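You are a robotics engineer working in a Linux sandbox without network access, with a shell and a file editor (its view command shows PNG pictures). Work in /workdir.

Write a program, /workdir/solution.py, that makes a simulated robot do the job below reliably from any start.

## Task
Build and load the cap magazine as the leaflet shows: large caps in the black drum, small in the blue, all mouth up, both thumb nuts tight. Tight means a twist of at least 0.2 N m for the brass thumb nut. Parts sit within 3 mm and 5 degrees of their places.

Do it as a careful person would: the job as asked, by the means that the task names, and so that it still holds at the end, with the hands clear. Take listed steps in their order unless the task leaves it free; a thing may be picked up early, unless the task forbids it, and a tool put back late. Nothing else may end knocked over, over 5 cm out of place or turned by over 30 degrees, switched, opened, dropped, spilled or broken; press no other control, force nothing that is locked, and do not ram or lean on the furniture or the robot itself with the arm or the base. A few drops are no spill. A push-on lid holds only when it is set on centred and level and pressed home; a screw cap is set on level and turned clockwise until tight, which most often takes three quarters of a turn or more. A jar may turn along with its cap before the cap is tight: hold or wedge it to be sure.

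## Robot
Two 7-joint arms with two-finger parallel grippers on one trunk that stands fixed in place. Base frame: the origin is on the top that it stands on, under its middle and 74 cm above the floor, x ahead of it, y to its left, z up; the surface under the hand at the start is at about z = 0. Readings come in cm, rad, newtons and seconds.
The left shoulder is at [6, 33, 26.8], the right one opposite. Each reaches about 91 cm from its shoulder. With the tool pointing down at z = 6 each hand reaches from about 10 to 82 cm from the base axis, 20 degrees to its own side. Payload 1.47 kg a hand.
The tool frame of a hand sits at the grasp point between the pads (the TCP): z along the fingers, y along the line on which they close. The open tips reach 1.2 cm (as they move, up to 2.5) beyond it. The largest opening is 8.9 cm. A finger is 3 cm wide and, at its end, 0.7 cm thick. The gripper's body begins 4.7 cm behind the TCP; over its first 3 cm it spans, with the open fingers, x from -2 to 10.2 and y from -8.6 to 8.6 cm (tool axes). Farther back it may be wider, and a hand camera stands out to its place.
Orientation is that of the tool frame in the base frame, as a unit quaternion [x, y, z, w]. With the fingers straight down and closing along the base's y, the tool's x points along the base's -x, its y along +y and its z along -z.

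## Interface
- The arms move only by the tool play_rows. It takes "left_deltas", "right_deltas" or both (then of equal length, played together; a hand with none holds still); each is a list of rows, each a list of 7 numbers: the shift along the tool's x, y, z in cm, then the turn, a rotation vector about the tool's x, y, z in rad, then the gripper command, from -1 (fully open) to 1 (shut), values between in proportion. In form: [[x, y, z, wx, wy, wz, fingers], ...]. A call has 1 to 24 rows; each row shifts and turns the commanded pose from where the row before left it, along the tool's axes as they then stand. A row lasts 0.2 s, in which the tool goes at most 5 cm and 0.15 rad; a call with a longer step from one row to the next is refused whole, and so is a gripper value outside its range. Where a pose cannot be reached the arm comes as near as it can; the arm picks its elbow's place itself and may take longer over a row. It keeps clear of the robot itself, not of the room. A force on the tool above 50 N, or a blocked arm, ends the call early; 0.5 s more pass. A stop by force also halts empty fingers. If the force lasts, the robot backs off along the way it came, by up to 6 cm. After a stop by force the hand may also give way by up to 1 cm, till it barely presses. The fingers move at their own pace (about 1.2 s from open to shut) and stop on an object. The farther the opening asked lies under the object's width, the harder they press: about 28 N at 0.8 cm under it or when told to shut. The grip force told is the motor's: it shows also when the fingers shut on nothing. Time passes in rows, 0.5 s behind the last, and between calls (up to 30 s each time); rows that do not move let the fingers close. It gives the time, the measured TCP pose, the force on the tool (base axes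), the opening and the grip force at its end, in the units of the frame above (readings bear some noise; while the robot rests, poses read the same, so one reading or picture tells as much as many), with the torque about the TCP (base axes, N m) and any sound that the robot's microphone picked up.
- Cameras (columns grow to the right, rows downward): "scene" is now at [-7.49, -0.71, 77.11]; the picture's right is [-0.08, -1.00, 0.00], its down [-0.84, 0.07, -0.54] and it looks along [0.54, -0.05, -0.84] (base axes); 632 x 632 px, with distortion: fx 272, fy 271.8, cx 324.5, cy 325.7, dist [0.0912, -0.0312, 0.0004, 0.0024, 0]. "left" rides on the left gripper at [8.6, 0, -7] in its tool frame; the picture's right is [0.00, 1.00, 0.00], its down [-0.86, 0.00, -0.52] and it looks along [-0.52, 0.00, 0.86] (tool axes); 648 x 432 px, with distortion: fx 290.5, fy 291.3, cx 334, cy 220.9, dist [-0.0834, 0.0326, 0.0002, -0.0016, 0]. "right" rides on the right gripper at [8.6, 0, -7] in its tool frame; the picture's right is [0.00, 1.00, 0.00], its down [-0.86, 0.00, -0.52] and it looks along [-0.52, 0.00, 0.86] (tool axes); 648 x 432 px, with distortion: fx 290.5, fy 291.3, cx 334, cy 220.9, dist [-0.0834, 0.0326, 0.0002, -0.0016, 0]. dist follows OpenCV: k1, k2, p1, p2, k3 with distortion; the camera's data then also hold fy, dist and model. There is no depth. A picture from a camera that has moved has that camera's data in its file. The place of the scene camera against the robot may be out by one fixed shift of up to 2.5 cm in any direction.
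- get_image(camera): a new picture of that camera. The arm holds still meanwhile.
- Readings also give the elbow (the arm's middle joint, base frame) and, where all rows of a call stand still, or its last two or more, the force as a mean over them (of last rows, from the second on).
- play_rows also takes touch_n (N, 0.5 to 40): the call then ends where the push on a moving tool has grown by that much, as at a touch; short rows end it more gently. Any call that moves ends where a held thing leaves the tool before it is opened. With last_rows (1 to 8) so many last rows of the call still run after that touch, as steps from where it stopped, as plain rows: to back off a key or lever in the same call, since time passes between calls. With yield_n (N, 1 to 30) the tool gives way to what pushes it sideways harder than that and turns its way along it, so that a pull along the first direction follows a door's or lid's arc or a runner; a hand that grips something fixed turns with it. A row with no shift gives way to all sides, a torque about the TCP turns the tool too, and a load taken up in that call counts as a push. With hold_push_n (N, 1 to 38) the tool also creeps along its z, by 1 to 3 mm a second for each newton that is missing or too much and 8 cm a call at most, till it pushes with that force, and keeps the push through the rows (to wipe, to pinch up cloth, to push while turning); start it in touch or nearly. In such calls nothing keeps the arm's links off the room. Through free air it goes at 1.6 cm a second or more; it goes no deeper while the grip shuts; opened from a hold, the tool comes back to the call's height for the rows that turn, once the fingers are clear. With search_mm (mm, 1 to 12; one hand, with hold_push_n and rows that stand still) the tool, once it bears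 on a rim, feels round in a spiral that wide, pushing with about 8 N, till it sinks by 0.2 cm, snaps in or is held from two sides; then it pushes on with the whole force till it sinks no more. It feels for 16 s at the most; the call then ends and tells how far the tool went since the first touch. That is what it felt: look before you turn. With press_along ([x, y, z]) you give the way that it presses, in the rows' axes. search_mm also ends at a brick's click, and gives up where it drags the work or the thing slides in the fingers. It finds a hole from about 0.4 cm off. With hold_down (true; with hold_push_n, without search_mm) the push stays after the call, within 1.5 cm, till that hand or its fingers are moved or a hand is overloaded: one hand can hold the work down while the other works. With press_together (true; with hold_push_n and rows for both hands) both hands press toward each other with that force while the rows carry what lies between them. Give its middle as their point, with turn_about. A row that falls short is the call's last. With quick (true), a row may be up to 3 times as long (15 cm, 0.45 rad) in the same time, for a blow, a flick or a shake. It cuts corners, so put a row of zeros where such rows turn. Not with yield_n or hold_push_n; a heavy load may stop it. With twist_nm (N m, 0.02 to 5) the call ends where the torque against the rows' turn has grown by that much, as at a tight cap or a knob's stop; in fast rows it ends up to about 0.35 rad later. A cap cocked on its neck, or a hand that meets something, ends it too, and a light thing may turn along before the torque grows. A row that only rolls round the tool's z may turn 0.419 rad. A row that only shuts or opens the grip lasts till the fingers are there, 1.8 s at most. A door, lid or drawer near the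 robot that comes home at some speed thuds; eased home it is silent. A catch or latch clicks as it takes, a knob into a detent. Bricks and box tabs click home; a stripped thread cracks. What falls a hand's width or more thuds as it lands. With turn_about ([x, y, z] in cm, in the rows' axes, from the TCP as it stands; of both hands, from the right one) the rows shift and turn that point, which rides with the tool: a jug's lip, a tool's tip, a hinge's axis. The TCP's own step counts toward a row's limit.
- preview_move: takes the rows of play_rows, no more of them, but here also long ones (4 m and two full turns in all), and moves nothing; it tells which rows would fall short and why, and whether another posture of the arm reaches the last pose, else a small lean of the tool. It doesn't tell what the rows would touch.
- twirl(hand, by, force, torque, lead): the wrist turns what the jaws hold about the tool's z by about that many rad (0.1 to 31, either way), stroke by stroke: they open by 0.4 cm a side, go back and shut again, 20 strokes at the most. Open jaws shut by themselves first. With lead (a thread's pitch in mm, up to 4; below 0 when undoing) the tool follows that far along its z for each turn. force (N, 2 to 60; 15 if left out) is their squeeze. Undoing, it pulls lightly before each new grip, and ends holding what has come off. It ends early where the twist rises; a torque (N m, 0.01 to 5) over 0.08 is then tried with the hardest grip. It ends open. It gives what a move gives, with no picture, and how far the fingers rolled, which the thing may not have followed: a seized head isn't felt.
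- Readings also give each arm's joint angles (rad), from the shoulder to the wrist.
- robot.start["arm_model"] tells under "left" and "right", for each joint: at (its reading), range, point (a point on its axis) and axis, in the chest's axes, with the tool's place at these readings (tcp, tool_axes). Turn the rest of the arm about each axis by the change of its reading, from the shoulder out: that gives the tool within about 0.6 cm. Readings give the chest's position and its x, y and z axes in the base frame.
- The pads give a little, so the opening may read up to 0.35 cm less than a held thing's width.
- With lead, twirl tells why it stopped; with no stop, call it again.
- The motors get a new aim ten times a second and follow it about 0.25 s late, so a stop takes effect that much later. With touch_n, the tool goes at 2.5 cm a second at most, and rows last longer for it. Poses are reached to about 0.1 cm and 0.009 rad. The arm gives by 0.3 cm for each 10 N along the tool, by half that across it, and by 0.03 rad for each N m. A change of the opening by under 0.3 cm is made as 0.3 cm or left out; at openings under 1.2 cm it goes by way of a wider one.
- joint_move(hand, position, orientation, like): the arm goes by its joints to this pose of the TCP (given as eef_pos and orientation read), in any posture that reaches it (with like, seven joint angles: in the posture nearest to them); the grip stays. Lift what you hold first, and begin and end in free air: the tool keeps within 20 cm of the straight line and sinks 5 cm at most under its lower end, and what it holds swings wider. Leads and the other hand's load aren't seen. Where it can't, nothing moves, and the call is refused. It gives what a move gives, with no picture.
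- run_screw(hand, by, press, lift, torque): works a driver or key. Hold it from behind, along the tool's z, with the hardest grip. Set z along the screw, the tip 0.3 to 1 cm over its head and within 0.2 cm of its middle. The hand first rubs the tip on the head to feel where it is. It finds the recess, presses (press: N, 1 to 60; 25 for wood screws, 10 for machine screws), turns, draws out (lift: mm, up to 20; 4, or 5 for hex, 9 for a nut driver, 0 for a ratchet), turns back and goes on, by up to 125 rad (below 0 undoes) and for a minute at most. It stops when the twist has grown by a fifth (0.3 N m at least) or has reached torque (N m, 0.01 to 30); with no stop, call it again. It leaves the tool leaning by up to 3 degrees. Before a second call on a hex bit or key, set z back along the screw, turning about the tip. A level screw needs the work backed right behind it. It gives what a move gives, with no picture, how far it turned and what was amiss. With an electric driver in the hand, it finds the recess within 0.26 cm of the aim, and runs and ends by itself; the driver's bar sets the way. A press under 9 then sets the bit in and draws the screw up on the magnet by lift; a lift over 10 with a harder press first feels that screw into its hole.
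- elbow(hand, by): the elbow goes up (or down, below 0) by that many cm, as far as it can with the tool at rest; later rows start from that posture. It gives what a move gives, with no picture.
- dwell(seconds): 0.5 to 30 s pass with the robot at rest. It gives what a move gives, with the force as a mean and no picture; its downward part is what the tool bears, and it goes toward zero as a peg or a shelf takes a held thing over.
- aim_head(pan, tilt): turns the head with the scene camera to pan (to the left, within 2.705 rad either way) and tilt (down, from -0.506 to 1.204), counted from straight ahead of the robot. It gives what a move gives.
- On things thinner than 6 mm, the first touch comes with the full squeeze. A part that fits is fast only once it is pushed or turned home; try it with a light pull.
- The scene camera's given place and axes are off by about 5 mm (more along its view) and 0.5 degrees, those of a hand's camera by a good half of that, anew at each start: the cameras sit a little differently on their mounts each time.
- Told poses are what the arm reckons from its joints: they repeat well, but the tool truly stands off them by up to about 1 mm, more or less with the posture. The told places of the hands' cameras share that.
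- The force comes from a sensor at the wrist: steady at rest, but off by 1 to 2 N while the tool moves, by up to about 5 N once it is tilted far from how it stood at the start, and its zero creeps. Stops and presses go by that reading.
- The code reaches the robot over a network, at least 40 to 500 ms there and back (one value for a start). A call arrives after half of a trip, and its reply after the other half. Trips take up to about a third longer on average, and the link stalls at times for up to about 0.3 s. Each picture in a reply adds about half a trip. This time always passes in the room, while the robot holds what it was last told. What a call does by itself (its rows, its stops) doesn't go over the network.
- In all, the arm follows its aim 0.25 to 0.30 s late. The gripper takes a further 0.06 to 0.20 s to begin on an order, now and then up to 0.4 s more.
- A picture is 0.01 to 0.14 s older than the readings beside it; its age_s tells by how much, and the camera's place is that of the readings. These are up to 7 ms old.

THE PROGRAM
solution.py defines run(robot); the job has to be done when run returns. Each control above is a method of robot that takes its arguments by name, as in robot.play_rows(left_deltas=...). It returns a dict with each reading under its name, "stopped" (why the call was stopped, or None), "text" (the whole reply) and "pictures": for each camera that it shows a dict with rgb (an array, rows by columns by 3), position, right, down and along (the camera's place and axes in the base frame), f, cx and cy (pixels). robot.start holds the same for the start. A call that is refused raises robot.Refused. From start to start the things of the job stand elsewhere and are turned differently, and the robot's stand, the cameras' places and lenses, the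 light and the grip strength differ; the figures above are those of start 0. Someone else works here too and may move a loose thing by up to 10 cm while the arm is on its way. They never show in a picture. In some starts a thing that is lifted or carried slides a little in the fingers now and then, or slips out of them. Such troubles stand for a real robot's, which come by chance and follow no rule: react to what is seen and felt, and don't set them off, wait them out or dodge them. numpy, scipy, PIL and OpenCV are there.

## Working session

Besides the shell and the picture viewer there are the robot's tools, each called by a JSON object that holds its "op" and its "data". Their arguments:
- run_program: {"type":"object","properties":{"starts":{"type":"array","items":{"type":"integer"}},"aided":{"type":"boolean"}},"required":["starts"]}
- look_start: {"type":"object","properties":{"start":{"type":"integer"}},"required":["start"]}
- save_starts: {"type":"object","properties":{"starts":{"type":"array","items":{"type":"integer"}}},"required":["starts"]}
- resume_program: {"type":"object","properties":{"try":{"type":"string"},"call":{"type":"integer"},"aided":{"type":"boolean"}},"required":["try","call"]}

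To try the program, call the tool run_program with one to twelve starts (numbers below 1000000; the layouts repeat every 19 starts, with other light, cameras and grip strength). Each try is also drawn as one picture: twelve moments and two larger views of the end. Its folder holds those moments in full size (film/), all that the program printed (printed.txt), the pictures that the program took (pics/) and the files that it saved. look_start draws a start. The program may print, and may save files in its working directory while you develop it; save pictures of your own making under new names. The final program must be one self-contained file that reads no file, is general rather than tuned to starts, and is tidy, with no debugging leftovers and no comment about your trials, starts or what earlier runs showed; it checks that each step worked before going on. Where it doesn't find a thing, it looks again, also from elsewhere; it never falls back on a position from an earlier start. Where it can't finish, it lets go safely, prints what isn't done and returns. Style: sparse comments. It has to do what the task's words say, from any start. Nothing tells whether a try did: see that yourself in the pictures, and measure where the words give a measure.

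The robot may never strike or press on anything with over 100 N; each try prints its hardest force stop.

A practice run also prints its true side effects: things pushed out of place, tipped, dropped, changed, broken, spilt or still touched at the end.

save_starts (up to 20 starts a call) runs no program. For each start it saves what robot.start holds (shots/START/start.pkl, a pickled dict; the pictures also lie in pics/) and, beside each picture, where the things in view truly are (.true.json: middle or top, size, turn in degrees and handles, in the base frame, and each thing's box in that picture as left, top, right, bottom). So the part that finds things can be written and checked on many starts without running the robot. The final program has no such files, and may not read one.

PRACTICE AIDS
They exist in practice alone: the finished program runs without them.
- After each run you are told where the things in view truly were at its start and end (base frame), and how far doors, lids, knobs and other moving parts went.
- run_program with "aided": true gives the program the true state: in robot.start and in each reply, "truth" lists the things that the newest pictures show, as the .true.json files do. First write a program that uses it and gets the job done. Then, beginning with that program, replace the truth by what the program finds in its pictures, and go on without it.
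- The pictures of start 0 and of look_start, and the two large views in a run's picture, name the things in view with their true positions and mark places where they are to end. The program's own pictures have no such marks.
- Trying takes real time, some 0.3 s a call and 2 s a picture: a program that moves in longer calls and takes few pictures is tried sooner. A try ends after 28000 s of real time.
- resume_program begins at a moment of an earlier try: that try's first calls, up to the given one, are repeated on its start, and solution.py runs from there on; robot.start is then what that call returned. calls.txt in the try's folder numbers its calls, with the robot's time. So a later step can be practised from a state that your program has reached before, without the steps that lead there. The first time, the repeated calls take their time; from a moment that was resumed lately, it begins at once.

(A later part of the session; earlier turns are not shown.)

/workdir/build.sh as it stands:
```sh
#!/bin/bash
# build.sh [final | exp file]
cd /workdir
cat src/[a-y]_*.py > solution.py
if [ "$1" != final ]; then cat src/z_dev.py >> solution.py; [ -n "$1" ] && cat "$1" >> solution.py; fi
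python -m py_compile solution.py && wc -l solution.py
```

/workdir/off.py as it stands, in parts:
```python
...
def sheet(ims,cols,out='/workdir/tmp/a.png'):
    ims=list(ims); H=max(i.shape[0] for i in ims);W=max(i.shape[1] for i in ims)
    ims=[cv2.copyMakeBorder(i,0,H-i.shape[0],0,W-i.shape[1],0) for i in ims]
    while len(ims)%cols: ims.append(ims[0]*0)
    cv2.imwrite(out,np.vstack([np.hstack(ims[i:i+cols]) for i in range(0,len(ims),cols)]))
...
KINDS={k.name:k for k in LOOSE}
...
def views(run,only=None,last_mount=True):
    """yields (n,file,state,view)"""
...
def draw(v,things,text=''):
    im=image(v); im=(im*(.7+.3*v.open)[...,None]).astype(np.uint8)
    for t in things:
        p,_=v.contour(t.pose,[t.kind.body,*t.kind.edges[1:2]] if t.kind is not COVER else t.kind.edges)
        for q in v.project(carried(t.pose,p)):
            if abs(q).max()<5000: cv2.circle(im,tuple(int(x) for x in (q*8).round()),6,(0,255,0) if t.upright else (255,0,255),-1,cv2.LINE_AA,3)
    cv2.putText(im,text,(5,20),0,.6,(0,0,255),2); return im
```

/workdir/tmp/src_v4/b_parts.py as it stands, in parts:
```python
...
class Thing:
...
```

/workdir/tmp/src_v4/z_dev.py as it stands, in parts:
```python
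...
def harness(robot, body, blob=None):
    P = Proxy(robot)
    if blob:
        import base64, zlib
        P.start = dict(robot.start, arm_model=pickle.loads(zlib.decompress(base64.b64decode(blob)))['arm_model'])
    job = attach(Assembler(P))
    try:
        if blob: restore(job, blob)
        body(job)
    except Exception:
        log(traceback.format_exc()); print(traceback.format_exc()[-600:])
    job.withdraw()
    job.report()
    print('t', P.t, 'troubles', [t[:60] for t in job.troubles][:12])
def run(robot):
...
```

{"op": "run_program", "data": {"starts": [54,58,65,57], "aided": true}}

```text
start 54: the program ran to its end; ended at 775 s after 298 calls; force stops 0; side effects: none; picture: runs/023_start54/film.png
truly, at the start (base frame, cm): black drum middle [42.7, 29.3, 1.3], turned -30.0 degrees; large weld cap middle [10.8, 22.3, 1.0], turned -140.0 degrees; large weld cap middle [44.7, 43.5, 1.0], turned 116.0 degrees; large weld cap middle [34.7, 45.0, 1.0], turned 121.0 degrees; large weld cap middle [23.4, 10.4, 1.0], turned 12.0 degrees; large weld cap middle [28.3, 46.9, 1.0], turned 100.0 degrees; blue drum middle [46.8, -16.8, 1.3], turned 30.0 degrees; small weld cap middle [41.6, -5.9, 0.8], turned -105.0 degrees; small weld cap middle [20.9, -25.0, 0.8], turned 0.0 degrees; small weld cap middle [35.2, -9.2, 0.8], turned -119.0 degrees; small weld cap middle [9.9, -17.7, 0.8], turned 124.0 degrees; small weld cap middle [17.8, 0.8, 0.8], turned -18.0 degrees; small weld cap middle [20.3, -13.5, 0.8], turned 161.0 degrees; clear cover middle [50.1, 4.4, 1.6], turned -88.0 degrees; brass thumb nut middle [11.7, 5.1, 0.9], turned 133.0 degrees; brass thumb nut middle [16.6, 5.3, 0.9], turned 88.0 degrees
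truly, at the end (base frame, cm): black drum middle [35.0, 12.6, 2.7], turned -30.0 degrees; large weld cap middle [35.0, 16.2, 2.7], turned -142.0 degrees; large weld cap middle [38.1, 10.8, 2.7], turned 74.0 degrees; large weld cap middle [31.9, 10.8, 2.7], turned 44.0 degrees; large weld cap middle [31.9, 14.4, 2.7], turned 39.0 degrees; large weld cap middle [35.0, 9.0, 2.7], turned 30.0 degrees; large weld cap middle [38.2, 14.4, 2.7], turned 44.0 degrees; blue drum middle [35.0, 1.4, 2.7], turned 29.0 degrees; small weld cap middle [35.0, -2.2, 2.7], turned -120.0 degrees; small weld cap middle [38.1, -0.5, 2.7], turned 44.0 degrees; small weld cap middle [38.1, 3.1, 2.7], turned -105.0 degrees; small weld cap middle [31.9, -0.3, 2.7], turned 104.0 degrees; small weld cap middle [35.1, 5.0, 2.7], turned 0.0 degrees; small weld cap middle [31.9, 3.2, 2.7], turned 143.0 degrees; clear cover middle [35.0, 7.1, 5.6], turned -90.0 degrees; brass thumb nut middle [35.0, 1.4, 5.5], turned 138.0 degrees
The magazine is built and loaded, and both thumb nuts are tight.
t 774.8 troubles []

start 58: the program ran to its end; ended at 446 s after 240 calls; force stops 0; side effects: none; picture: runs/023_start58/film.png
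truly, at the start (base frame, cm): black drum middle [40.3, 3.1, 1.3], turned -160.0 degrees; large weld cap middle [11.3, -13.5, 1.0], turned -154.0 degrees; large weld cap middle [37.2, 15.5, 1.0], turned 147.0 degrees; large weld cap middle [7.6, 8.4, 1.0], turned -51.0 degrees; large weld cap middle [12.5, 6.9, 1.0], turned -94.0 degrees; large weld cap middle [30.8, 0.4, 1.0], turned 36.0 degrees; large weld cap middle [26.5, -35.7, 1.0], turned 41.0 degrees; blue drum middle [46.9, -37.0, 1.3], turned -84.0 degrees; small weld cap middle [21.8, -32.8, 0.8], turned -49.0 degrees; small weld cap middle [17.4, -15.3, 0.8], turned 179.0 degrees; small weld cap middle [28.5, -31.6, 0.8], turned 154.0 degrees; small weld cap middle [18.1, -28.4, 0.8], turned -137.0 degrees; small weld cap middle [39.0, -34.8, 0.8], turned 129.0 degrees; clear cover middle [44.6, -17.6, 1.6], turned -95.0 degrees; brass thumb nut middle [16.4, -11.0, 0.9], turned 1.0 degrees; leaflet middle [64.9, -25.0, 13.3], turned -94.0 degrees
truly, at the end (base frame, cm): black drum middle [30.0, -12.4, 2.7], turned -150.0 degrees; large weld cap middle [26.9, -14.2, 2.7], turned 175.0 degrees; large weld cap middle [33.1, -10.6, 2.7], turned 136.0 degrees; large weld cap middle [29.9, -8.8, 2.7], turned -114.0 degrees; large weld cap middle [26.9, -10.6, 2.7], turned -132.0 degrees; large weld cap middle [33.1, -14.2, 2.7], turned 16.0 degrees; large weld cap middle [30.0, -16.0, 2.7], turned 114.0 degrees; blue drum middle [30.0, -23.6, 2.7], turned -30.0 degrees; small weld cap middle [26.9, -21.8, 2.7], turned -52.0 degrees; small weld cap middle [30.0, -20.0, 2.7], turned 107.0 degrees; small weld cap middle [26.9, -25.4, 2.7], turned -92.0 degrees; small weld cap middle [17.6, -49.1,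 0.8], turned 69.0 degrees; small weld cap middle [33.1, -25.4, 2.7], turned -168.0 degrees; small weld cap middle [33.1, -21.7, 2.7], turned 156.0 degrees; clear cover middle [44.6, -17.6, 1.6], turned -95.0 degrees; brass thumb nut middle [16.4, -11.0, 0.9], turned 1.0 degrees
Not mounted: small cap, cover, thumb nut, thumb nut. Last trouble: there is no way to take a small cap.
t 445.3 troubles ['there is no way to take a small cap', 'there is no way to take a small cap', 'there is no way to take a small cap', 'there is no way to take a small cap', 'there is no way to take a small cap', 'there is no way to take a small cap', 'there is no way to take a small cap', 'there is no way to take a small cap', 'there is no way to take a small cap', 'there is no way to take a small cap', 'there is no way to take a small cap', 'there is no way to take a small cap']

start 65: the program ran to its end; ended at 784 s after 319 calls; force stops 0; side effects: none; picture: runs/023_start65/film.png
truly, at the start (base frame, cm): black drum middle [29.5, 19.1, 1.3], turned 121.0 degrees; large weld cap middle [44.6, -10.7, 1.0], turned -9.0 degrees; large weld cap middle [44.6, 11.2, 1.0], turned 166.0 degrees; large weld cap middle [58.1, -17.4, 1.0], turned 80.0 degrees; large weld cap middle [52.9, -12.6, 1.0], turned -16.0 degrees; large weld cap middle [41.2, 5.2, 1.0], turned -168.0 degrees; large weld cap middle [31.7, -22.2, 1.0], turned -127.0 degrees; blue drum middle [80.1, 10.0, 1.3], turned -159.0 degrees; small weld cap middle [51.6, -7.3, 0.8], turned -94.0 degrees; small weld cap middle [76.6, -20.3, 0.8], turned -81.0 degrees; small weld cap middle [66.1, -11.9, 0.8], turned -3.0 degrees; small weld cap middle [71.3, -14.1, 0.8], turned 52.0 degrees;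 small weld cap middle [73.8, -21.3, 0.8], turned 0.0 degrees; small weld cap middle [60.9, -13.6, 0.8], turned 10.0 degrees; clear cover middle [59.0, 12.3, 1.6], turned -4.0 degrees; brass thumb nut middle [66.1, -18.6, 0.9], turned -38.0 degrees
truly, at the end (base frame, cm): black drum middle [52.4, 0.0, 2.7], turned 120.0 degrees; large weld cap middle [54.2, 3.1, 2.7], turned 9.0 degrees; large weld cap middle [54.2, -3.1, 2.7], turned 152.0 degrees; large weld cap middle [50.6, 3.1, 2.7], turned 76.0 degrees; large weld cap middle [56.0, 0.0, 2.7], turned -17.0 degrees; large weld cap middle [50.6, -3.1, 2.7], turned -164.0 degrees; large weld cap middle [48.9, 0.0, 2.7], turned -98.0 degrees; blue drum middle [63.6, 0.0, 2.7], turned 180.0 degrees; small weld cap middle [67.3, 0.0, 2.7], turned -31.0 degrees; small weld cap middle [65.5, -3.1, 2.7], turned 0.0 degrees; small weld cap middle [61.8, 3.1, 2.7], turned 9.0 degrees; small weld cap middle [61.8, -3.1, 2.7], turned 64.0 degrees; small weld cap middle [65.4, 3.1, 2.7], turned 31.0 degrees; small weld cap middle [60.0, 0.0, 2.7], turned 8.0 degrees; clear cover middle [57.9, 0.0, 5.6], turned 0.0 degrees; brass thumb nut middle [52.4, 0.0, 5.5], turned -47.0 degrees
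The magazine is built and loaded, and both thumb nuts are tight.
t 784.1 troubles ['stopped in row 3 (left hand): the held thing left the tool; ']

start 57: the program ran to its end; ended at 910 s after 424 calls; force stops 0; side effects: none; picture: runs/023_start57/film.png
truly, at the start (base frame, cm): black drum middle [20.9, 11.2, 1.3], turned 180.0 degrees; large weld cap middle [45.6, -10.1, 1.0], turned 92.0 degrees; large weld cap middle [22.3, -18.4, 1.0], turned 61.0 degrees; large weld cap middle [41.0, -10.7, 1.0], turned 107.0 degrees; large weld cap middle [13.6, -8.8, 1.0], turned -150.0 degrees; large weld cap middle [22.8, 0.7, 1.0], turned 150.0 degrees; large weld cap middle [53.1, -11.1, 1.0], turned 135.0 degrees; blue drum middle [71.7, 5.2, 1.3], turned 169.0 degrees; small weld cap middle [65.4, -21.9, 0.8], turned 71.0 degrees; small weld cap middle [83.1, 1.7, 0.8], turned 136.0 degrees; small weld cap middle [45.0, -16.3, 0.8], turned -31.0 degrees; small weld cap middle [66.0, -15.6, 0.8], turned -120.0 degrees; small weld cap middle [81.7, -7.4, 0.8], turned 152.0 degrees; small weld cap middle [72.1, -26.7, 0.8], turned 96.0 degrees; clear cover middle [47.7, 14.0, 1.6], turned 8.0 degrees; brass thumb nut middle [36.5, -14.4, 0.9], turned -91.0 degrees
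truly, at the end (base frame, cm): black drum middle [42.4, 0.0, 2.7], turned 180.0 degrees; large weld cap middle [44.2, 3.1, 2.7], turned 105.0 degrees; large weld cap middle [40.6, -3.1, 2.7], turned 92.0 degrees; large weld cap middle [44.2, -3.1, 2.7], turned 107.0 degrees; large weld cap middle [38.8, 0.0, 2.7], turned -165.0 degrees; large weld cap middle [40.7, 3.1, 2.7], turned 134.0 degrees; large weld cap middle [46.0, 0.0, 2.7], turned 150.0 degrees; blue drum middle [53.6, 0.0, 2.7], turned 180.0 degrees; small weld cap middle [51.9, -3.1, 2.7], turned 82.0 degrees; small weld cap middle [57.2, 0.0, 2.7], turned 163.0 degrees; small weld cap middle [50.0, 0.0, 2.7], turned -15.0 degrees; small weld cap middle [51.9, 3.1, 2.7], turned -105.0 degrees; small weld cap middle [55.4, -3.1, 2.7], turned -132.0 degrees; small weld cap middle [55.4, 3.1, 2.7], turned 131.0 degrees; clear cover middle [48.0, 0.0, 5.6], turned 0.0 degrees; brass thumb nut middle [42.4, 0.0, 5.5], turned -99.0 degrees
The magazine is built and loaded, and both thumb nuts are tight.
t 910.4 troubles ['there is no free way', 'stopped in row 9 (right hand): the held thing left the tool;', 'the fingers met something at the black drum', 'the fingers met something at the black drum', 'the fingers met something at the black drum', 'the fingers met something at the black drum', 'the fingers met something at the black drum', 'the fingers did not close well on a black drum', 'the fingers did not close well on a black drum', 'the fingers did not close well on a black drum', 'the fingers did not close well on a black drum', 'the fingers did not close well on a black drum']
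```

```bash
cd /workdir; grep -v "^\[" runs/023_start58/log.txt | cut -c1-190 | sed -n '1,42p'; echo ...; grep -v "^\[" runs/023_start58/log.txt | cut -c1-190 | tail -50 | head -34
```

```text
  calibrate 25 [ 30.02 -17.97   0.  ] yaw -0.0 tilt 0.0 {'left': (array([ 0.02, -0.05,  0.  ]), array([-0.07, -0.02, -0.4 ]), array([-0.03, -0.02, -0.14])), 'right': (array([-0.02,  0.05,  0
  absorb: [0, 1, 1, 1, 1, 3, 3] odd [('large cap', [17.8, -49.0, 0.8], 0.0, np.float64(0.25))] unseen 1045
  absorb: [1, 1, 1, 2, 1, 5, 4] odd [('large cap', [17.8, -49.0, 0.8], 0.0, np.float64(0.25))] unseen 964
  absorb: [1, 1, 1, 2, 1, 5, 5] odd [('large cap', [17.8, -49.0, 0.8], 0.0, np.float64(0.25))] unseen 913
  absorb: [1, 1, 1, 2, 1, 5, 5] odd [('large cap', [17.8, -49.0, 0.8], 0.0, np.float64(0.25))] unseen 910
  absorb: [1, 1, 1, 2, 1, 5, 5] odd [('large cap', [17.8, -49.0, 0.8], 0.0, np.float64(0.25))] unseen 901
  absorb: [1, 1, 1, 2, 1, 5, 5] odd [('large cap', [17.8, -49.0, 0.8], 0.0, np.float64(0.25))] unseen 888
  absorb: [1, 1, 1, 2, 1, 4, 6] odd [] unseen 878
  absorb: [1, 1, 1, 2, 2, 4, 6] odd [] unseen 604
  absorb: [1, 1, 1, 2, 2, 5, 6] odd [] unseen 488
  absorb: [1, 1, 1, 2, 2, 5, 6] odd [] unseen 479
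  absorb: [1, 1, 1, 2, 2, 5, 6] odd [] unseen 354
  absorb: [1, 1, 1, 2, 2, 6, 6] odd [] unseen 290
  leaflet [25.59 -6.42 -0.  ] yaw -4.5 tilt 0.0
    blue drum [ 46.98 -37.09   0.  ] yaw -0.0 tilt 0.0 0.56
    large cap [ 26.52 -35.69   0.  ] yaw -0.0 tilt 0.0 0.69
    small cap [ 28.45 -31.64   0.  ] yaw -0.0 tilt 0.0 0.52
    cover [ 44.61 -17.6    0.  ] yaw 175.0 tilt 0.0 0.61
    small cap [ 38.98 -34.82   0.  ] yaw -0.0 tilt 0.0 0.68
    thumb nut [ 16.4  -10.97  -0.  ] yaw -0.0 tilt 0.0 0.64
    large cap [30.86  0.48  0.  ] yaw -0.0 tilt 0.0 0.66
    small cap [ 17.38 -15.32   0.  ] yaw -0.0 tilt 0.0 0.66
    black drum [40.38  3.17  0.  ] yaw -0.0 tilt 0.0 0.68
    small cap [ 21.8  -32.79   0.  ] yaw -0.0 tilt 0.0 0.73
    small cap [ 18.17 -28.39  -0.  ] yaw -0.0 tilt 0.0 0.63
    cap holder [23.58  4.48  0.  ] yaw -0.1 tilt 0.0 0.44
    large cap [ 11.28 -13.47   0.  ] yaw -0.0 tilt 0.0 0.76
    large cap [12.55  6.88  0.  ] yaw -0.0 tilt 0.0 0.73
    large cap [7.58 8.41 0.  ] yaw -0.0 tilt 0.0 0.64
    thumb nut [  5.71 -41.49  -0.  ] yaw -0.0 tilt 0.0 0.41
    small cap [ 17.64 -49.     0.  ] yaw -0.0 tilt 0.0 0.49
    cap holder [ 22.18 -44.63  -0.  ] yaw 2.7 tilt 0.0 0.47
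    large cap [37.27 15.5   0.  ] yaw -0.0 tilt 0.0 0.5
=== fill black drum [ 30.02 -12.37   1.4 ] yaw -0.0 tilt 0.0
  plan black drum [40.38  3.17  1.3 ] ('right', np.float64(0.3), '[40.38  3.17  3.99] yaw 180.0 tilt 0.0', '')
  absorb: [1, 1, 1, 2, 2, 6, 6] odd [] unseen 290
  examine black drum [40.24  3.16  0.  ] yaw -10.0 tilt 0.0 0.75 moved 0.13 TRUE black drum d=[ 0.06 -0.06  0.  ] dyaw 0.0 tilt 0
  plan black drum [40.24  3.16  1.3 ] ('right', np.float64(0.19), '[40.24  3.16  3.99] yaw -175.0 tilt 0.0', '')
  held black drum fit shift [-0.    0.    0.01] 0.1 TRUE black drum d=[0.12 0.04 0.04] dyaw 0.6 tilt 0
  confirm True ['TRUE black drum d=[-0.02 -0.03  0.  ] dyaw 1.0 tilt 0'] []
=== fill blue drum [ 30.01 -23.57   1.4 ] yaw -0.0 tilt 0.0
  plan blue drum [ 46.98 -37.09   1.3 ] ('right', np.float64(0.86), '[ 46.98 -37.09   3.99] yaw 135.0 tilt 0.0', '')
...
  plan small cap [ 16.52 -49.94   0.65] None
  TROUBLE in advance: there is no way to take a small cap
  plan small cap [ 17.64 -49.     0.8 ] None
  plan small cap [ 16.52 -49.94   0.65] None
  TROUBLE in advance: there is no way to take a small cap
  plan small cap [ 17.64 -49.     0.8 ] None
  plan small cap [ 16.52 -49.94   0.65] None
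  TROUBLE in advance: there is no way to take a small cap
  plan small cap [ 17.64 -49.     0.8 ] None
  plan small cap [ 16.52 -49.94   0.65] None
  TROUBLE in advance: there is no way to take a small cap
  plan small cap [ 17.64 -49.     0.8 ] None
  plan small cap [ 16.52 -49.94   0.65] None
  TROUBLE in advance: there is no way to take a small cap
  plan small cap [ 17.64 -49.     0.8 ] None
  plan small cap [ 16.52 -49.94   0.65] None
  TROUBLE in advance: there is no way to take a small cap
  plan small cap [ 17.64 -49.     0.8 ] None
  plan small cap [ 16.52 -49.94   0.65] None
  TROUBLE in advance: there is no way to take a small cap
  plan small cap [ 17.64 -49.     0.8 ] None
  plan small cap [ 16.52 -49.94   0.65] None
  TROUBLE in advance: there is no way to take a small cap
  plan small cap [ 17.64 -49.     0.8 ] None
  plan small cap [ 16.52 -49.94   0.65] None
  TROUBLE in advance: there is no way to take a small cap
  plan small cap [ 17.64 -49.     0.8 ] None
  plan small cap [ 16.52 -49.94   0.65] None
  TROUBLE in advance: there is no way to take a small cap
  plan small cap [ 17.64 -49.     0.8 ] None
  plan small cap [ 16.52 -49.94   0.65] None
  TROUBLE in advance: there is no way to take a small cap
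  plan small cap [ 17.64 -49.     0.8 ] None
  plan small cap [ 16.52 -49.94   0.65] None
```

```bash
cd /workdir && grep -n "" runs/023_start57/log.txt | awk '/=== fill black/{f=1} f{print} /=== fill blue/{exit}' | cut -c1-230 | head -75
```

```text
58:=== fill black drum [42.41  0.02  1.4 ] yaw 90.0 tilt 0.0
59:  plan black drum [20.96 11.2   1.3 ] ('right', np.float64(1.4), '[21.16 11.09  4.24] yaw -30.0 tilt 11.5', '')
60:[27] t=64.8 play_rows r n=1  [74.1  -3.54 22.05] yaw -120.1 tilt 34.4 w=3.55 gf=0.0 F=[0.7, -0.2, -0.3] q=[0.3, 0.7, 0.0, 1.3, 0.5, 0.8, -1.0]  
61:[28] t=67.4 joint_move r n=0  [21.27 11.15  8.52] yaw -30.1 tilt 11.4 w=3.55 gf=0.0 F=[-0.1, 0.2, -0.5] q=[1.1, 0.2, 0.0, 2.3, 0.3, 0.7, -1.7]  
62:[29] picture right
63:  absorb: [1, 1, 1, 2, 2, 6, 6] odd [] unseen 347
64:  examine black drum [20.96 11.15  0.  ] yaw -30.3 tilt 0.0 0.76 moved 0.05 TRUE black drum d=[-0.06  0.05  0.  ] dyaw 0.3 tilt 0
65:  plan black drum [20.96 11.15  1.3 ] ('right', np.float64(0.95), '[21.16 11.04  4.24] yaw -30.3 tilt 11.5', '')
66:[30] t=70.4 play_rows r n=2  [21.2  11.11  4.84] yaw -30.0 tilt 11.4 w=3.55 gf=0.0 F=[0.1, 0.2, -0.1] q=[1.1, 0.3, 0.1, 2.3, 0.3, 0.6, -1.7]  
67:[31] preview every row is in reach
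68:[32] t=71.5 play_rows r n=2 {'touch_n': 5} [21.19 11.05  4.26] yaw -30.5 tilt 11.4 w=3.55 gf=0.1 F=[-0.1, 0.3, 0.1] q=[1.1, 0.3, 0.1, 2.3, 0.3, 0.6, -1.7]  
69:[33] t=73.3 play_rows r n=1  [21.19 11.05  4.27] yaw -30.5 tilt 11.4 w=2.59 gf=26.3 F=[0.0, 0.0, 0.3] q=[1.1, 0.3, 0.1, 2.3, 0.3, 0.6, -1.7]  
70:[34] t=74.5 play_rows r n=3  [21.17 11.07  8.49] yaw -30.5 tilt 11.4 w=2.59 gf=26.6 F=[0.3, 0.2, -1.4] q=[1.1, 0.2, 0.1, 2.3, 0.3, 0.7, -1.7]  
71:[35] t=77.3 play_rows r n=9  [42.64 -0.09 10.53] yaw -30.3 tilt 11.5 w=1.52 gf=0.0 F=[-0.5, 0.5, 0.5] q=[0.8, 0.3, -0.2, 2.0, 0.3, 0.9, -2.1] STOP stopped in row 9 (right hand): the held thing left the tool; the commanded pose 
72:  TROUBLE in go: stopped in row 9 (right hand): the held thing left the tool; the commanded pose is now the measured one
73:[36] t=79.2 play_rows r n=1  [42.62 -0.08 10.52] yaw -30.3 tilt 11.6 w=8.84 gf=0.0 F=[0.1, 0.0, -0.2] q=[0.8, 0.3, -0.2, 2.0, 0.3, 0.9, -2.1]  
74:[37] t=81.0 play_rows r n=6  [44.   -2.47 15.3 ] yaw -60.0 tilt 20.0 w=8.84 gf=0.0 F=[0.1, 0.0, -0.1] q=[0.7, 0.2, -0.2, 2.1, 0.5, 0.9, -1.9]  
75:[38] picture right
76:[39] t=84.0 joint_move r n=0  [40.75 -1.98 15.19] yaw -134.9 tilt 20.0 w=8.84 gf=0.1 F=[0.4, -0.5, -0.3] q=[0.8, -0.1, -0.1, 2.5, 0.0, 0.4, -0.1]  
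77:[40] picture right
78:[41] t=87.9 joint_move r n=0  [40.23  1.3  15.21] yaw 149.9 tilt 20.0 w=8.84 gf=0.1 F=[0.4, 0.2, -0.4] q=[0.9, 0.1, 0.0, 2.2, -0.5, 0.9, 1.7]  
79:[42] picture right
80:  absorb: [1, 1, 1, 2, 2, 6, 6] odd [('black drum', [38.6, 2.1, 2.7], 1.0, np.float64(0.3))] unseen 383
81:  absorb: [1, 1, 1, 2, 2, 6, 6] odd [('black drum', [38.6, 2.1, 2.7], 1.0, np.float64(0.3))] unseen 382
82:  absorb: [1, 1, 1, 2, 2, 6, 6] odd [('black drum', [38.6, 2.1, 2.7], 1.0, np.float64(0.3))] unseen 382
83:  leaning black drum [39.    2.31  2.98] yaw 30.9 tilt 24.5 0.58 TRUE black drum d=[ 0.13 -0.04  0.64] dyaw 4.1 tilt 28
84:  plan black drum [38.67  2.74  4.16] ('right', np.float64(5.11), '[37.98  3.63  6.61] yaw 135.7 tilt 24.5', 'RESCUE w 2.60')
85:[43] t=94.6 play_rows r n=1  [40.23  1.3  15.2 ] yaw 149.9 tilt 20.0 w=3.48 gf=0.1 F=[0.5, -0.2, -0.3] q=[0.9, 0.1, 0.0, 2.2, -0.5, 0.9, 1.7]  
86:[44] t=96.0 play_rows r n=4  [37.95  3.63 10.84] yaw 135.9 tilt 24.7 w=3.48 gf=0.1 F=[0.4, 0.2, 0.2] q=[1.0, 0.3, 0.0, 2.0, -0.5, 1.0, 2.1]  
87:[45] picture right
88:  examine black drum [39.    2.25  2.98] yaw 30.6 tilt 24.5 0.58 moved 0.0 TRUE black drum d=[0.13 0.02 0.64] dyaw 4.4 tilt 28
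89:  plan black drum [38.67  2.68  4.16] ('right', np.float64(5.0), '[37.99  3.57  6.61] yaw 135.4 tilt 24.5', 'RESCUE w 2.60')
90:[46] t=97.5 play_rows r n=2  [38.14  3.59  9.98] yaw 135.5 tilt 24.4 w=3.48 gf=0.1 F=[0.2, 0.1, 0.0] q=[1.0, 0.3, 0.0, 2.0, -0.5, 1.0, 2.1]  
91:[47] preview every row is in reach
92:[48] t=99.7 play_rows r n=7 {'touch_n': 5} [37.99  3.7   7.3 ] yaw 135.5 tilt 24.7 w=3.51 gf=0.1 F=[0.0, 0.9, 0.7] q=[1.0, 0.4, 0.0, 2.0, -0.5, 1.0, 2.1] STOP stopped in row 7 (right hand): the force on the tool changed by as m
93:  TROUBLE in take: the fingers met something at the black drum
94:[49] t=100.9 play_rows r n=3  [37.98  3.59 11.56] yaw 135.5 tilt 24.6 w=3.48 gf=0.0 F=[0.5, 0.1, -0.3] q=[1.0, 0.3, 0.0, 2.0, -0.5, 1.1, 2.1]  
95:  plan black drum [38.67  2.68  4.16] ('right', np.float64(5.58), '[37.99  3.57  6.61] yaw -58.2 tilt 24.5', 'RESCUE w 2.60')
96:[50] t=105.0 joint_move r n=0  [38.    3.63 11.56] yaw -58.4 tilt 24.4 w=3.48 gf=0.1 F=[0.2, 0.1, 0.2] q=[0.9, 0.3, 0.1, 2.0, -0.5, 1.1, -0.8]  
97:[51] t=105.9 play_rows r n=2  [38.04  3.58 10.83] yaw -57.8 tilt 24.7 w=3.48 gf=0.1 F=[0.1, 0.3, 0.0] q=[0.9, 0.3, 0.1, 2.0, -0.5, 1.0, -0.8]  
98:[52] picture right
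99:  examine black drum [39.24  1.98  2.98] yaw 31.0 tilt 24.5 0.56 moved 0.0 TRUE black drum d=[-0.25  0.37  0.64] dyaw 4.0 tilt 27
100:  plan black drum [38.95  2.43  4.16] ('right', np.float64(5.01), '[38.33  3.36  6.61] yaw -58.6 tilt 24.5', 'RESCUE w 2.60')
101:[53] t=107.4 play_rows r n=2  [38.41  3.45  9.95] yaw -58.7 tilt 24.5 w=3.48 gf=0.0 F=[0.4, 0.1, 0.1] q=[0.9, 0.4, 0.1, 2.0, -0.5, 1.1, -0.8]  
102:[54] preview every row is in reach
103:[55] t=109.5 play_rows r n=7 {'touch_n': 5} [38.27  3.53  7.57] yaw -58.6 tilt 24.9 w=3.51 gf=0.2 F=[-0.3, 1.6, 1.1] q=[1.0, 0.4, 0.0, 2.0, -0.5, 1.0, -0.8] STOP stopped in row 7 (right hand): the force on the tool changed by 
104:  TROUBLE in take: the fingers met something at the black drum
105:[56] t=110.7 play_rows r n=3  [38.36  3.34 11.56] yaw -58.8 tilt 24.8 w=3.48 gf=0.0 F=[0.3, -0.1, -0.4] q=[1.0, 0.3, 0.0, 2.0, -0.5, 1.1, -0.8]  
106:  plan black drum [38.95  2.43  4.16] ('right', np.float64(5.71), '[38.33  3.36  6.61] yaw 107.7 tilt 24.5', 'RESCUE w 2.60')
107:[57] t=115.3 joint_move r n=0  [38.36  3.38 10.75] yaw 107.6 tilt 24.7 w=3.48 gf=0.1 F=[0.2, 0.2, 0.1] q=[1.0, 0.3, -0.0, 2.0, -0.4, 1.1, 2.6]  
108:[58] picture right
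109:  examine black drum [39.24  1.98  2.98] yaw 31.0 tilt 24.5 0.56 moved 0.0 TRUE black drum d=[-0.45  0.37  0.64] dyaw 4.0 tilt 27
110:  plan black drum [38.95  2.43  4.16] ('right', np.float64(5.02), '[38.33  3.36  6.61] yaw 107.7 tilt 24.5', 'RESCUE w 2.60')
111:[59] t=116.8 play_rows r n=2  [38.39  3.44  9.98] yaw 107.8 tilt 24.7 w=3.48 gf=0.0 F=[0.3, 0.0, -0.3] q=[1.0, 0.4, -0.0, 2.0, -0.4, 1.0, 2.6]  
112:[60] preview every row is in reach
113:[61] t=118.5 play_rows r n=7 {'touch_n': 5} [38.34  3.47  8.35] yaw 107.7 tilt 24.2 w=3.51 gf=0.7 F=[-0.6, 0.2, 0.5] q=[1.0, 0.4, 0.0, 2.0, -0.5, 1.0, 2.6] STOP stopped in row 5 (right hand): the force on the tool changed by a
114:  TROUBLE in take: the fingers met something at the black drum
115:[62] t=119.6 play_rows r n=3  [38.35  3.43 11.58] yaw 107.7 tilt 24.2 w=3.48 gf=0.0 F=[0.3, 0.0, 0.1] q=[1.0, 0.3, 0.0, 2.0, -0.4, 1.1, 2.6]  
116:  plan black drum [38.95  2.43  4.16] ('right', np.float64(7.32), '[38.28  3.38  7.01] yaw -72.3 tilt 7.0', 'RESCUE w 2.60')
117:[63] t=120.9 play_rows r n=2  [38.33  3.42 13.15] yaw 107.7 tilt 24.3 w=3.48 gf=0.1 F=[0.4, 0.0, -0.1] q=[1.0, 0.3, 0.0, 2.0, -0.4, 1.1, 2.5]  
118:[64] t=125.5 joint_move r n=0  [38.29  3.44 13.04] yaw -72.6 tilt 6.7 w=3.48 gf=0.0 F=[0.6, -0.4, -0.4] q=[0.7, 0.1, 0.1, 2.2, -0.1, 0.7, -0.9]  
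119:[65] t=126.5 play_rows r n=2  [38.33  3.42 11.2 ] yaw -72.0 tilt 7.2 w=3.48 gf=0.1 F=[0.5, 0.1, 0.1] q=[0.8, 0.2, 0.0, 2.2, -0.1, 0.6, -0.9]  
120:[66] picture right
121:  examine black drum [39.02  2.2   2.98] yaw 30.3 tilt 24.5 0.59 moved 0.0 TRUE black drum d=[-0.2   0.17  0.64] dyaw 4.7 tilt 27
122:  plan black drum [38.7   2.63  4.16] ('right', np.float64(9.03), '[38.02  3.52  6.61] yaw -58.5 tilt 24.5', 'RESCUE w 2.60')
123:[67] t=128.8 play_rows r n=6  [38.09  3.55 10.84] yaw -58.7 tilt 24.5 w=3.48 gf=0.0 F=[0.1, 0.1, 0.0] q=[1.0, 0.3, 0.0, 2.0, -0.5, 1.0, -0.8]  
124:[68] picture right
125:  examine black drum [39.09  1.88  2.98] yaw 28.6 tilt 24.5 0.57 moved 0.0 TRUE black drum d=[-0.28  0.48  0.64] dyaw 6.4 tilt 27
126:  plan black drum [38.78  2.32  4.16] ('right', np.float64(9.01), '[38.13  3.23  6.61] yaw -60.2 tilt 24.5', 'RESCUE w 2.60')
127:[69] t=130.3 play_rows r n=2  [38.12  3.29 10.01] yaw -60.3 tilt 24.4 w=3.48 gf=0.1 F=[0.1, 0.2, 0.2] q=[1.0, 0.3, 0.0, 2.0, -0.5, 1.0, -0.8]  
128:[70] preview every row is in reach
129:[71] t=132.5 play_rows r n=7 {'touch_n': 5} [38.24  3.42  7.64] yaw -60.3 tilt 24.5 w=3.51 gf=0.1 F=[-0.2, 0.7, 0.9] q=[1.0, 0.4, 0.0, 2.0, -0.5, 1.0, -0.7] STOP stopped in row 7 (right hand): the force on the tool changed by 
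130:  TROUBLE in take: the fingers met something at the black drum
131:[72] t=133.6 play_rows r n=3  [38.17  3.31 11.62] yaw -60.2 tilt 24.8 w=3.48 gf=0.1 F=[0.5, -0.3, 0.1] q=[1.0, 0.3, 0.0, 2.0, -0.5, 1.1, -0.8]  
132:  plan black drum [38.78  2.32  4.16] ('right', np.float64(9.58), '[38.13  3.23  6.61] yaw 133.4 tilt 24.5', 'RESCUE w 2.60')
```

```bash
cd /workdir && cat > tmp/v2.py <<'E'
import sys; sys.path.insert(0,'/workdir')
from off import *
run=sys.argv[1]; ns=[int(x) for x in sys.argv[2:]]
ims=[]
for i,(n,f,s,v) in enumerate(views(run,ns or None)):
    if not ns and i>=12: break
    ims.append(cv2.resize(draw(v,[Thing(KINDS[k],p) for k,p,q in s['loose']],str(n)),None,fx=.8 if not ns else 1,fy=.8 if not ns else 1))
sheet(ims,3 if not ns else 2)
E
python tmp/v2.py 023_start58
```

```text
(no output)
```

View /workdir/tmp/a.png

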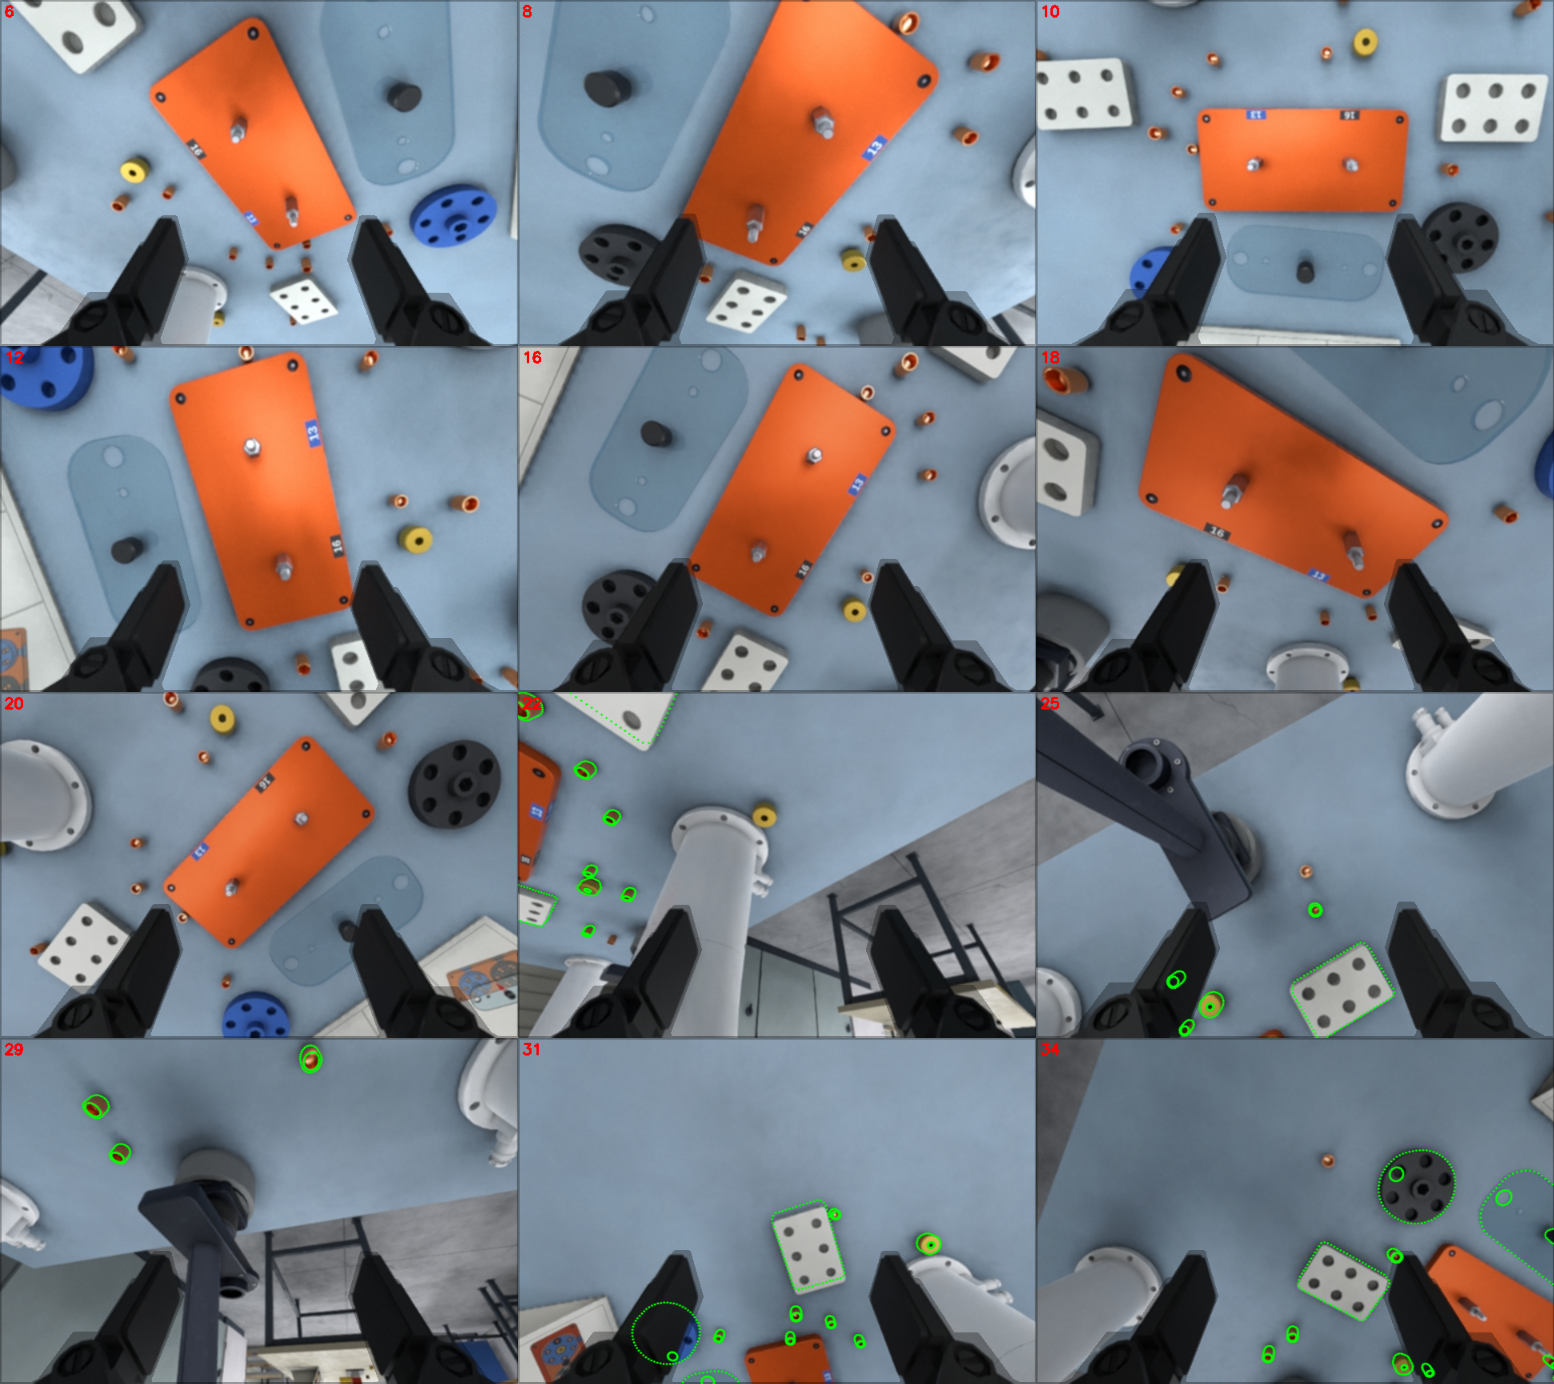

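```bash
cd /workdir
for d in runs/*/; do n=$(grep -A21 "^  leaflet" $d/log.txt 2>/dev/null | grep -c "^    "); s=${d##*start}; s=${s%/}; echo -n "$d L$((s%19)) $n; "; done; echo; ls tmp/*.py | tr '\n' ' '; grep -l layouts.pkl tmp/*.py
```

```text
runs/002_start5/ L5 0; runs/003_start5/ L5 0; runs/005_start5/ L5 0; runs/006_start5/ L5 0; runs/007_start10/ L10 0; runs/007_start24/ L5 0; runs/007_start3/ L3 0; runs/007_start5/ L5 0; runs/008_start12/ L12 19; runs/008_start8/ L8 0; runs/009_start5/ L5 19; runs/010_start8/ L8 19; runs/011_start8/ L8 0; runs/012_start13/ L13 19; runs/013_start13/ L13 0; runs/014_start5/ L5 0; runs/015_start12/ L12 0; runs/016_start15/ L15 0; runs/017_start13/ L13 0; runs/018_start7/ L7 18; runs/019_start7/ L7 0; runs/020_start50/ L12 19; runs/020_start53/ L15 19; runs/021_start53/ L15 0; runs/022_start7/ L7 0; runs/023_start54/ L16 19; runs/023_start57/ L0 19; runs/023_start58/ L1 19; runs/023_start65/ L8 19; 
tmp/age.py tmp/cv.py tmp/dbg.py tmp/dbg2.py tmp/det.py tmp/det2.py tmp/dk.py tmp/dk2.py tmp/drift.py tmp/drop_body.py tmp/e_all.py tmp/e_big.py tmp/e_drop.py tmp/e_elbow.py tmp/e_fast.py tmp/e_hand.py tmp/e_probe.py tmp/e_res.py tmp/e_survey.py tmp/ed1.py tmp/ed2.py tmp/ed3.py tmp/el.py tmp/fb.py tmp/feat.py tmp/fk.py tmp/h.py tmp/hb.py tmp/hb2.py tmp/ho.py tmp/kn.py tmp/l1.py tmp/ly.py tmp/m1.py tmp/m2.py tmp/mk_layouts.py tmp/mk_resume.py tmp/mock.py tmp/n1.py tmp/n2.py tmp/ob.py tmp/ov.py tmp/pr.py tmp/pr2.py tmp/pr3.py tmp/reg.py tmp/reg2.py tmp/res.py tmp/rf.py tmp/scr.py tmp/shape.py tmp/tilt.py tmp/v1.py tmp/v2.py tmp/fb.py
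tmp/mk_layouts.py
tmp/mock.py
```

```bash
cd /workdir && grep -v "^\[" runs/023_start57/log.txt | awk '/=== fill black/{f=1} f{print} /=== fill blue/{exit}' | grep -v "plan " | cut -c1-150 | tail -n +16; sed -i "s/\[t\[:60\] for t in job.troubles\]\[:12\]/dict(__import__('collections').Counter(t[-75:][:40] if 'left the tool' not in t else 'slip' for t in job.troubles))/" src/z_dev.py; ./build.sh
```

```text
  examine black drum [39.09  1.88  2.98] yaw 28.6 tilt 24.5 0.57 moved 0.0 TRUE black drum d=[-0.28  0.48  0.64] dyaw 6.4 tilt 27
  TROUBLE in take: the fingers met something at the black drum
  examine black drum [39.09  1.88  2.98] yaw 28.6 tilt 24.5 0.57 moved 0.0 TRUE black drum d=[-0.38  0.48  0.54] dyaw 5.4 tilt 26
  TROUBLE in take: the fingers met something at the black drum
  examine black drum [39.09  1.88  2.98] yaw 28.6 tilt 24.5 0.57 moved 0.0 TRUE black drum d=[-2.38  0.68 -1.46] dyaw 8.4 tilt 0
  TROUBLE in take: the fingers did not close well on a black drum
  examine black drum [39.09  1.88  2.98] yaw 28.6 tilt 24.5 0.57 moved 0.0 TRUE black drum d=[-2.38  0.58 -1.46] dyaw 8.4 tilt 0
  TROUBLE in take: the fingers did not close well on a black drum
  examine black drum [39.09  1.88  2.98] yaw 28.6 tilt 24.5 0.57 moved 0.0 TRUE black drum d=[-2.38  0.48 -1.46] dyaw 9.4 tilt 0
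  TROUBLE in take: the fingers did not close well on a black drum
  examine black drum [39.09  1.88  2.98] yaw 28.6 tilt 24.5 0.57 moved 0.0 TRUE black drum d=[-2.38  0.28 -1.46] dyaw 9.4 tilt 0
  TROUBLE in take: the fingers did not close well on a black drum
  examine black drum [39.09  1.88  2.98] yaw 28.6 tilt 24.5 0.57 moved 0.0 TRUE black drum d=[-1.78  0.78 -1.46] dyaw 9.4 tilt 0
  TROUBLE in take: the fingers did not close well on a black drum
  examine black drum [39.09  1.88  2.98] yaw 28.6 tilt 24.5 0.57 moved 0.0 TRUE black drum d=[-1.38  1.18 -1.46] dyaw 9.4 tilt 0
  TROUBLE in take: the fingers did not close well on a black drum
  examine black drum [39.09  1.88  2.98] yaw 28.6 tilt 24.5 0.57 moved 0.0 TRUE black drum d=[-0.78  1.48 -1.46] dyaw 9.4 tilt 0
  TROUBLE in advance: stopped in row 3 (right hand): the held thing left the tool; the commanded pose is now the measured one
  absorb: [1, 1, 1, 2, 2, 6, 6] odd [('black drum', [38.2, 4.0, 2.7], 1.0, np.float64(0.49))] unseen 377
  absorb: [1, 1, 1, 2, 2, 6, 6] odd [('black drum', [38.2, 4.0, 2.7], 1.0, np.float64(0.49))] unseen 371
  absorb: [1, 1, 1, 2, 2, 6, 6] odd [('black drum', [38.2, 4.0, 2.7], 1.0, np.float64(0.49))] unseen 369
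  leaning black drum [38.26  3.97  1.35] yaw 42.6 tilt 1.5 0.78 TRUE black drum d=[-0.06 -0.04  0.05] dyaw -0.6 tilt 0
  examine black drum [38.27  4.02  1.35] yaw 42.1 tilt 1.5 0.75 moved 0.0 TRUE black drum d=[-0.08 -0.09  0.05] dyaw -0.1 tilt 0
  free place -0.0003726648653755236 [26.92  9.65  0.  ] yaw 75.0 tilt 0.0
  absorb: [1, 1, 1, 2, 2, 6, 6] odd [] unseen 331
  absorb: [1, 1, 1, 2, 2, 6, 6] odd [] unseen 331
  examine black drum [27.02  9.7   0.  ] yaw 16.7 tilt 0.0 0.75 moved 0.07 TRUE black drum d=[-0.02 -0.    0.  ] dyaw 0.3 tilt 0
  held black drum fit shift [0.   0.   0.09] 1.6 TRUE black drum d=[-0.02  0.07  0.  ] dyaw -0.0 tilt 0
  confirm True ['TRUE black drum d=[-0.01 -0.02  0.  ] dyaw -0.0 tilt 0'] []
=== fill blue drum [53.61  0.02  1.4 ] yaw 90.0 tilt 0.0
1911 solution.py
```

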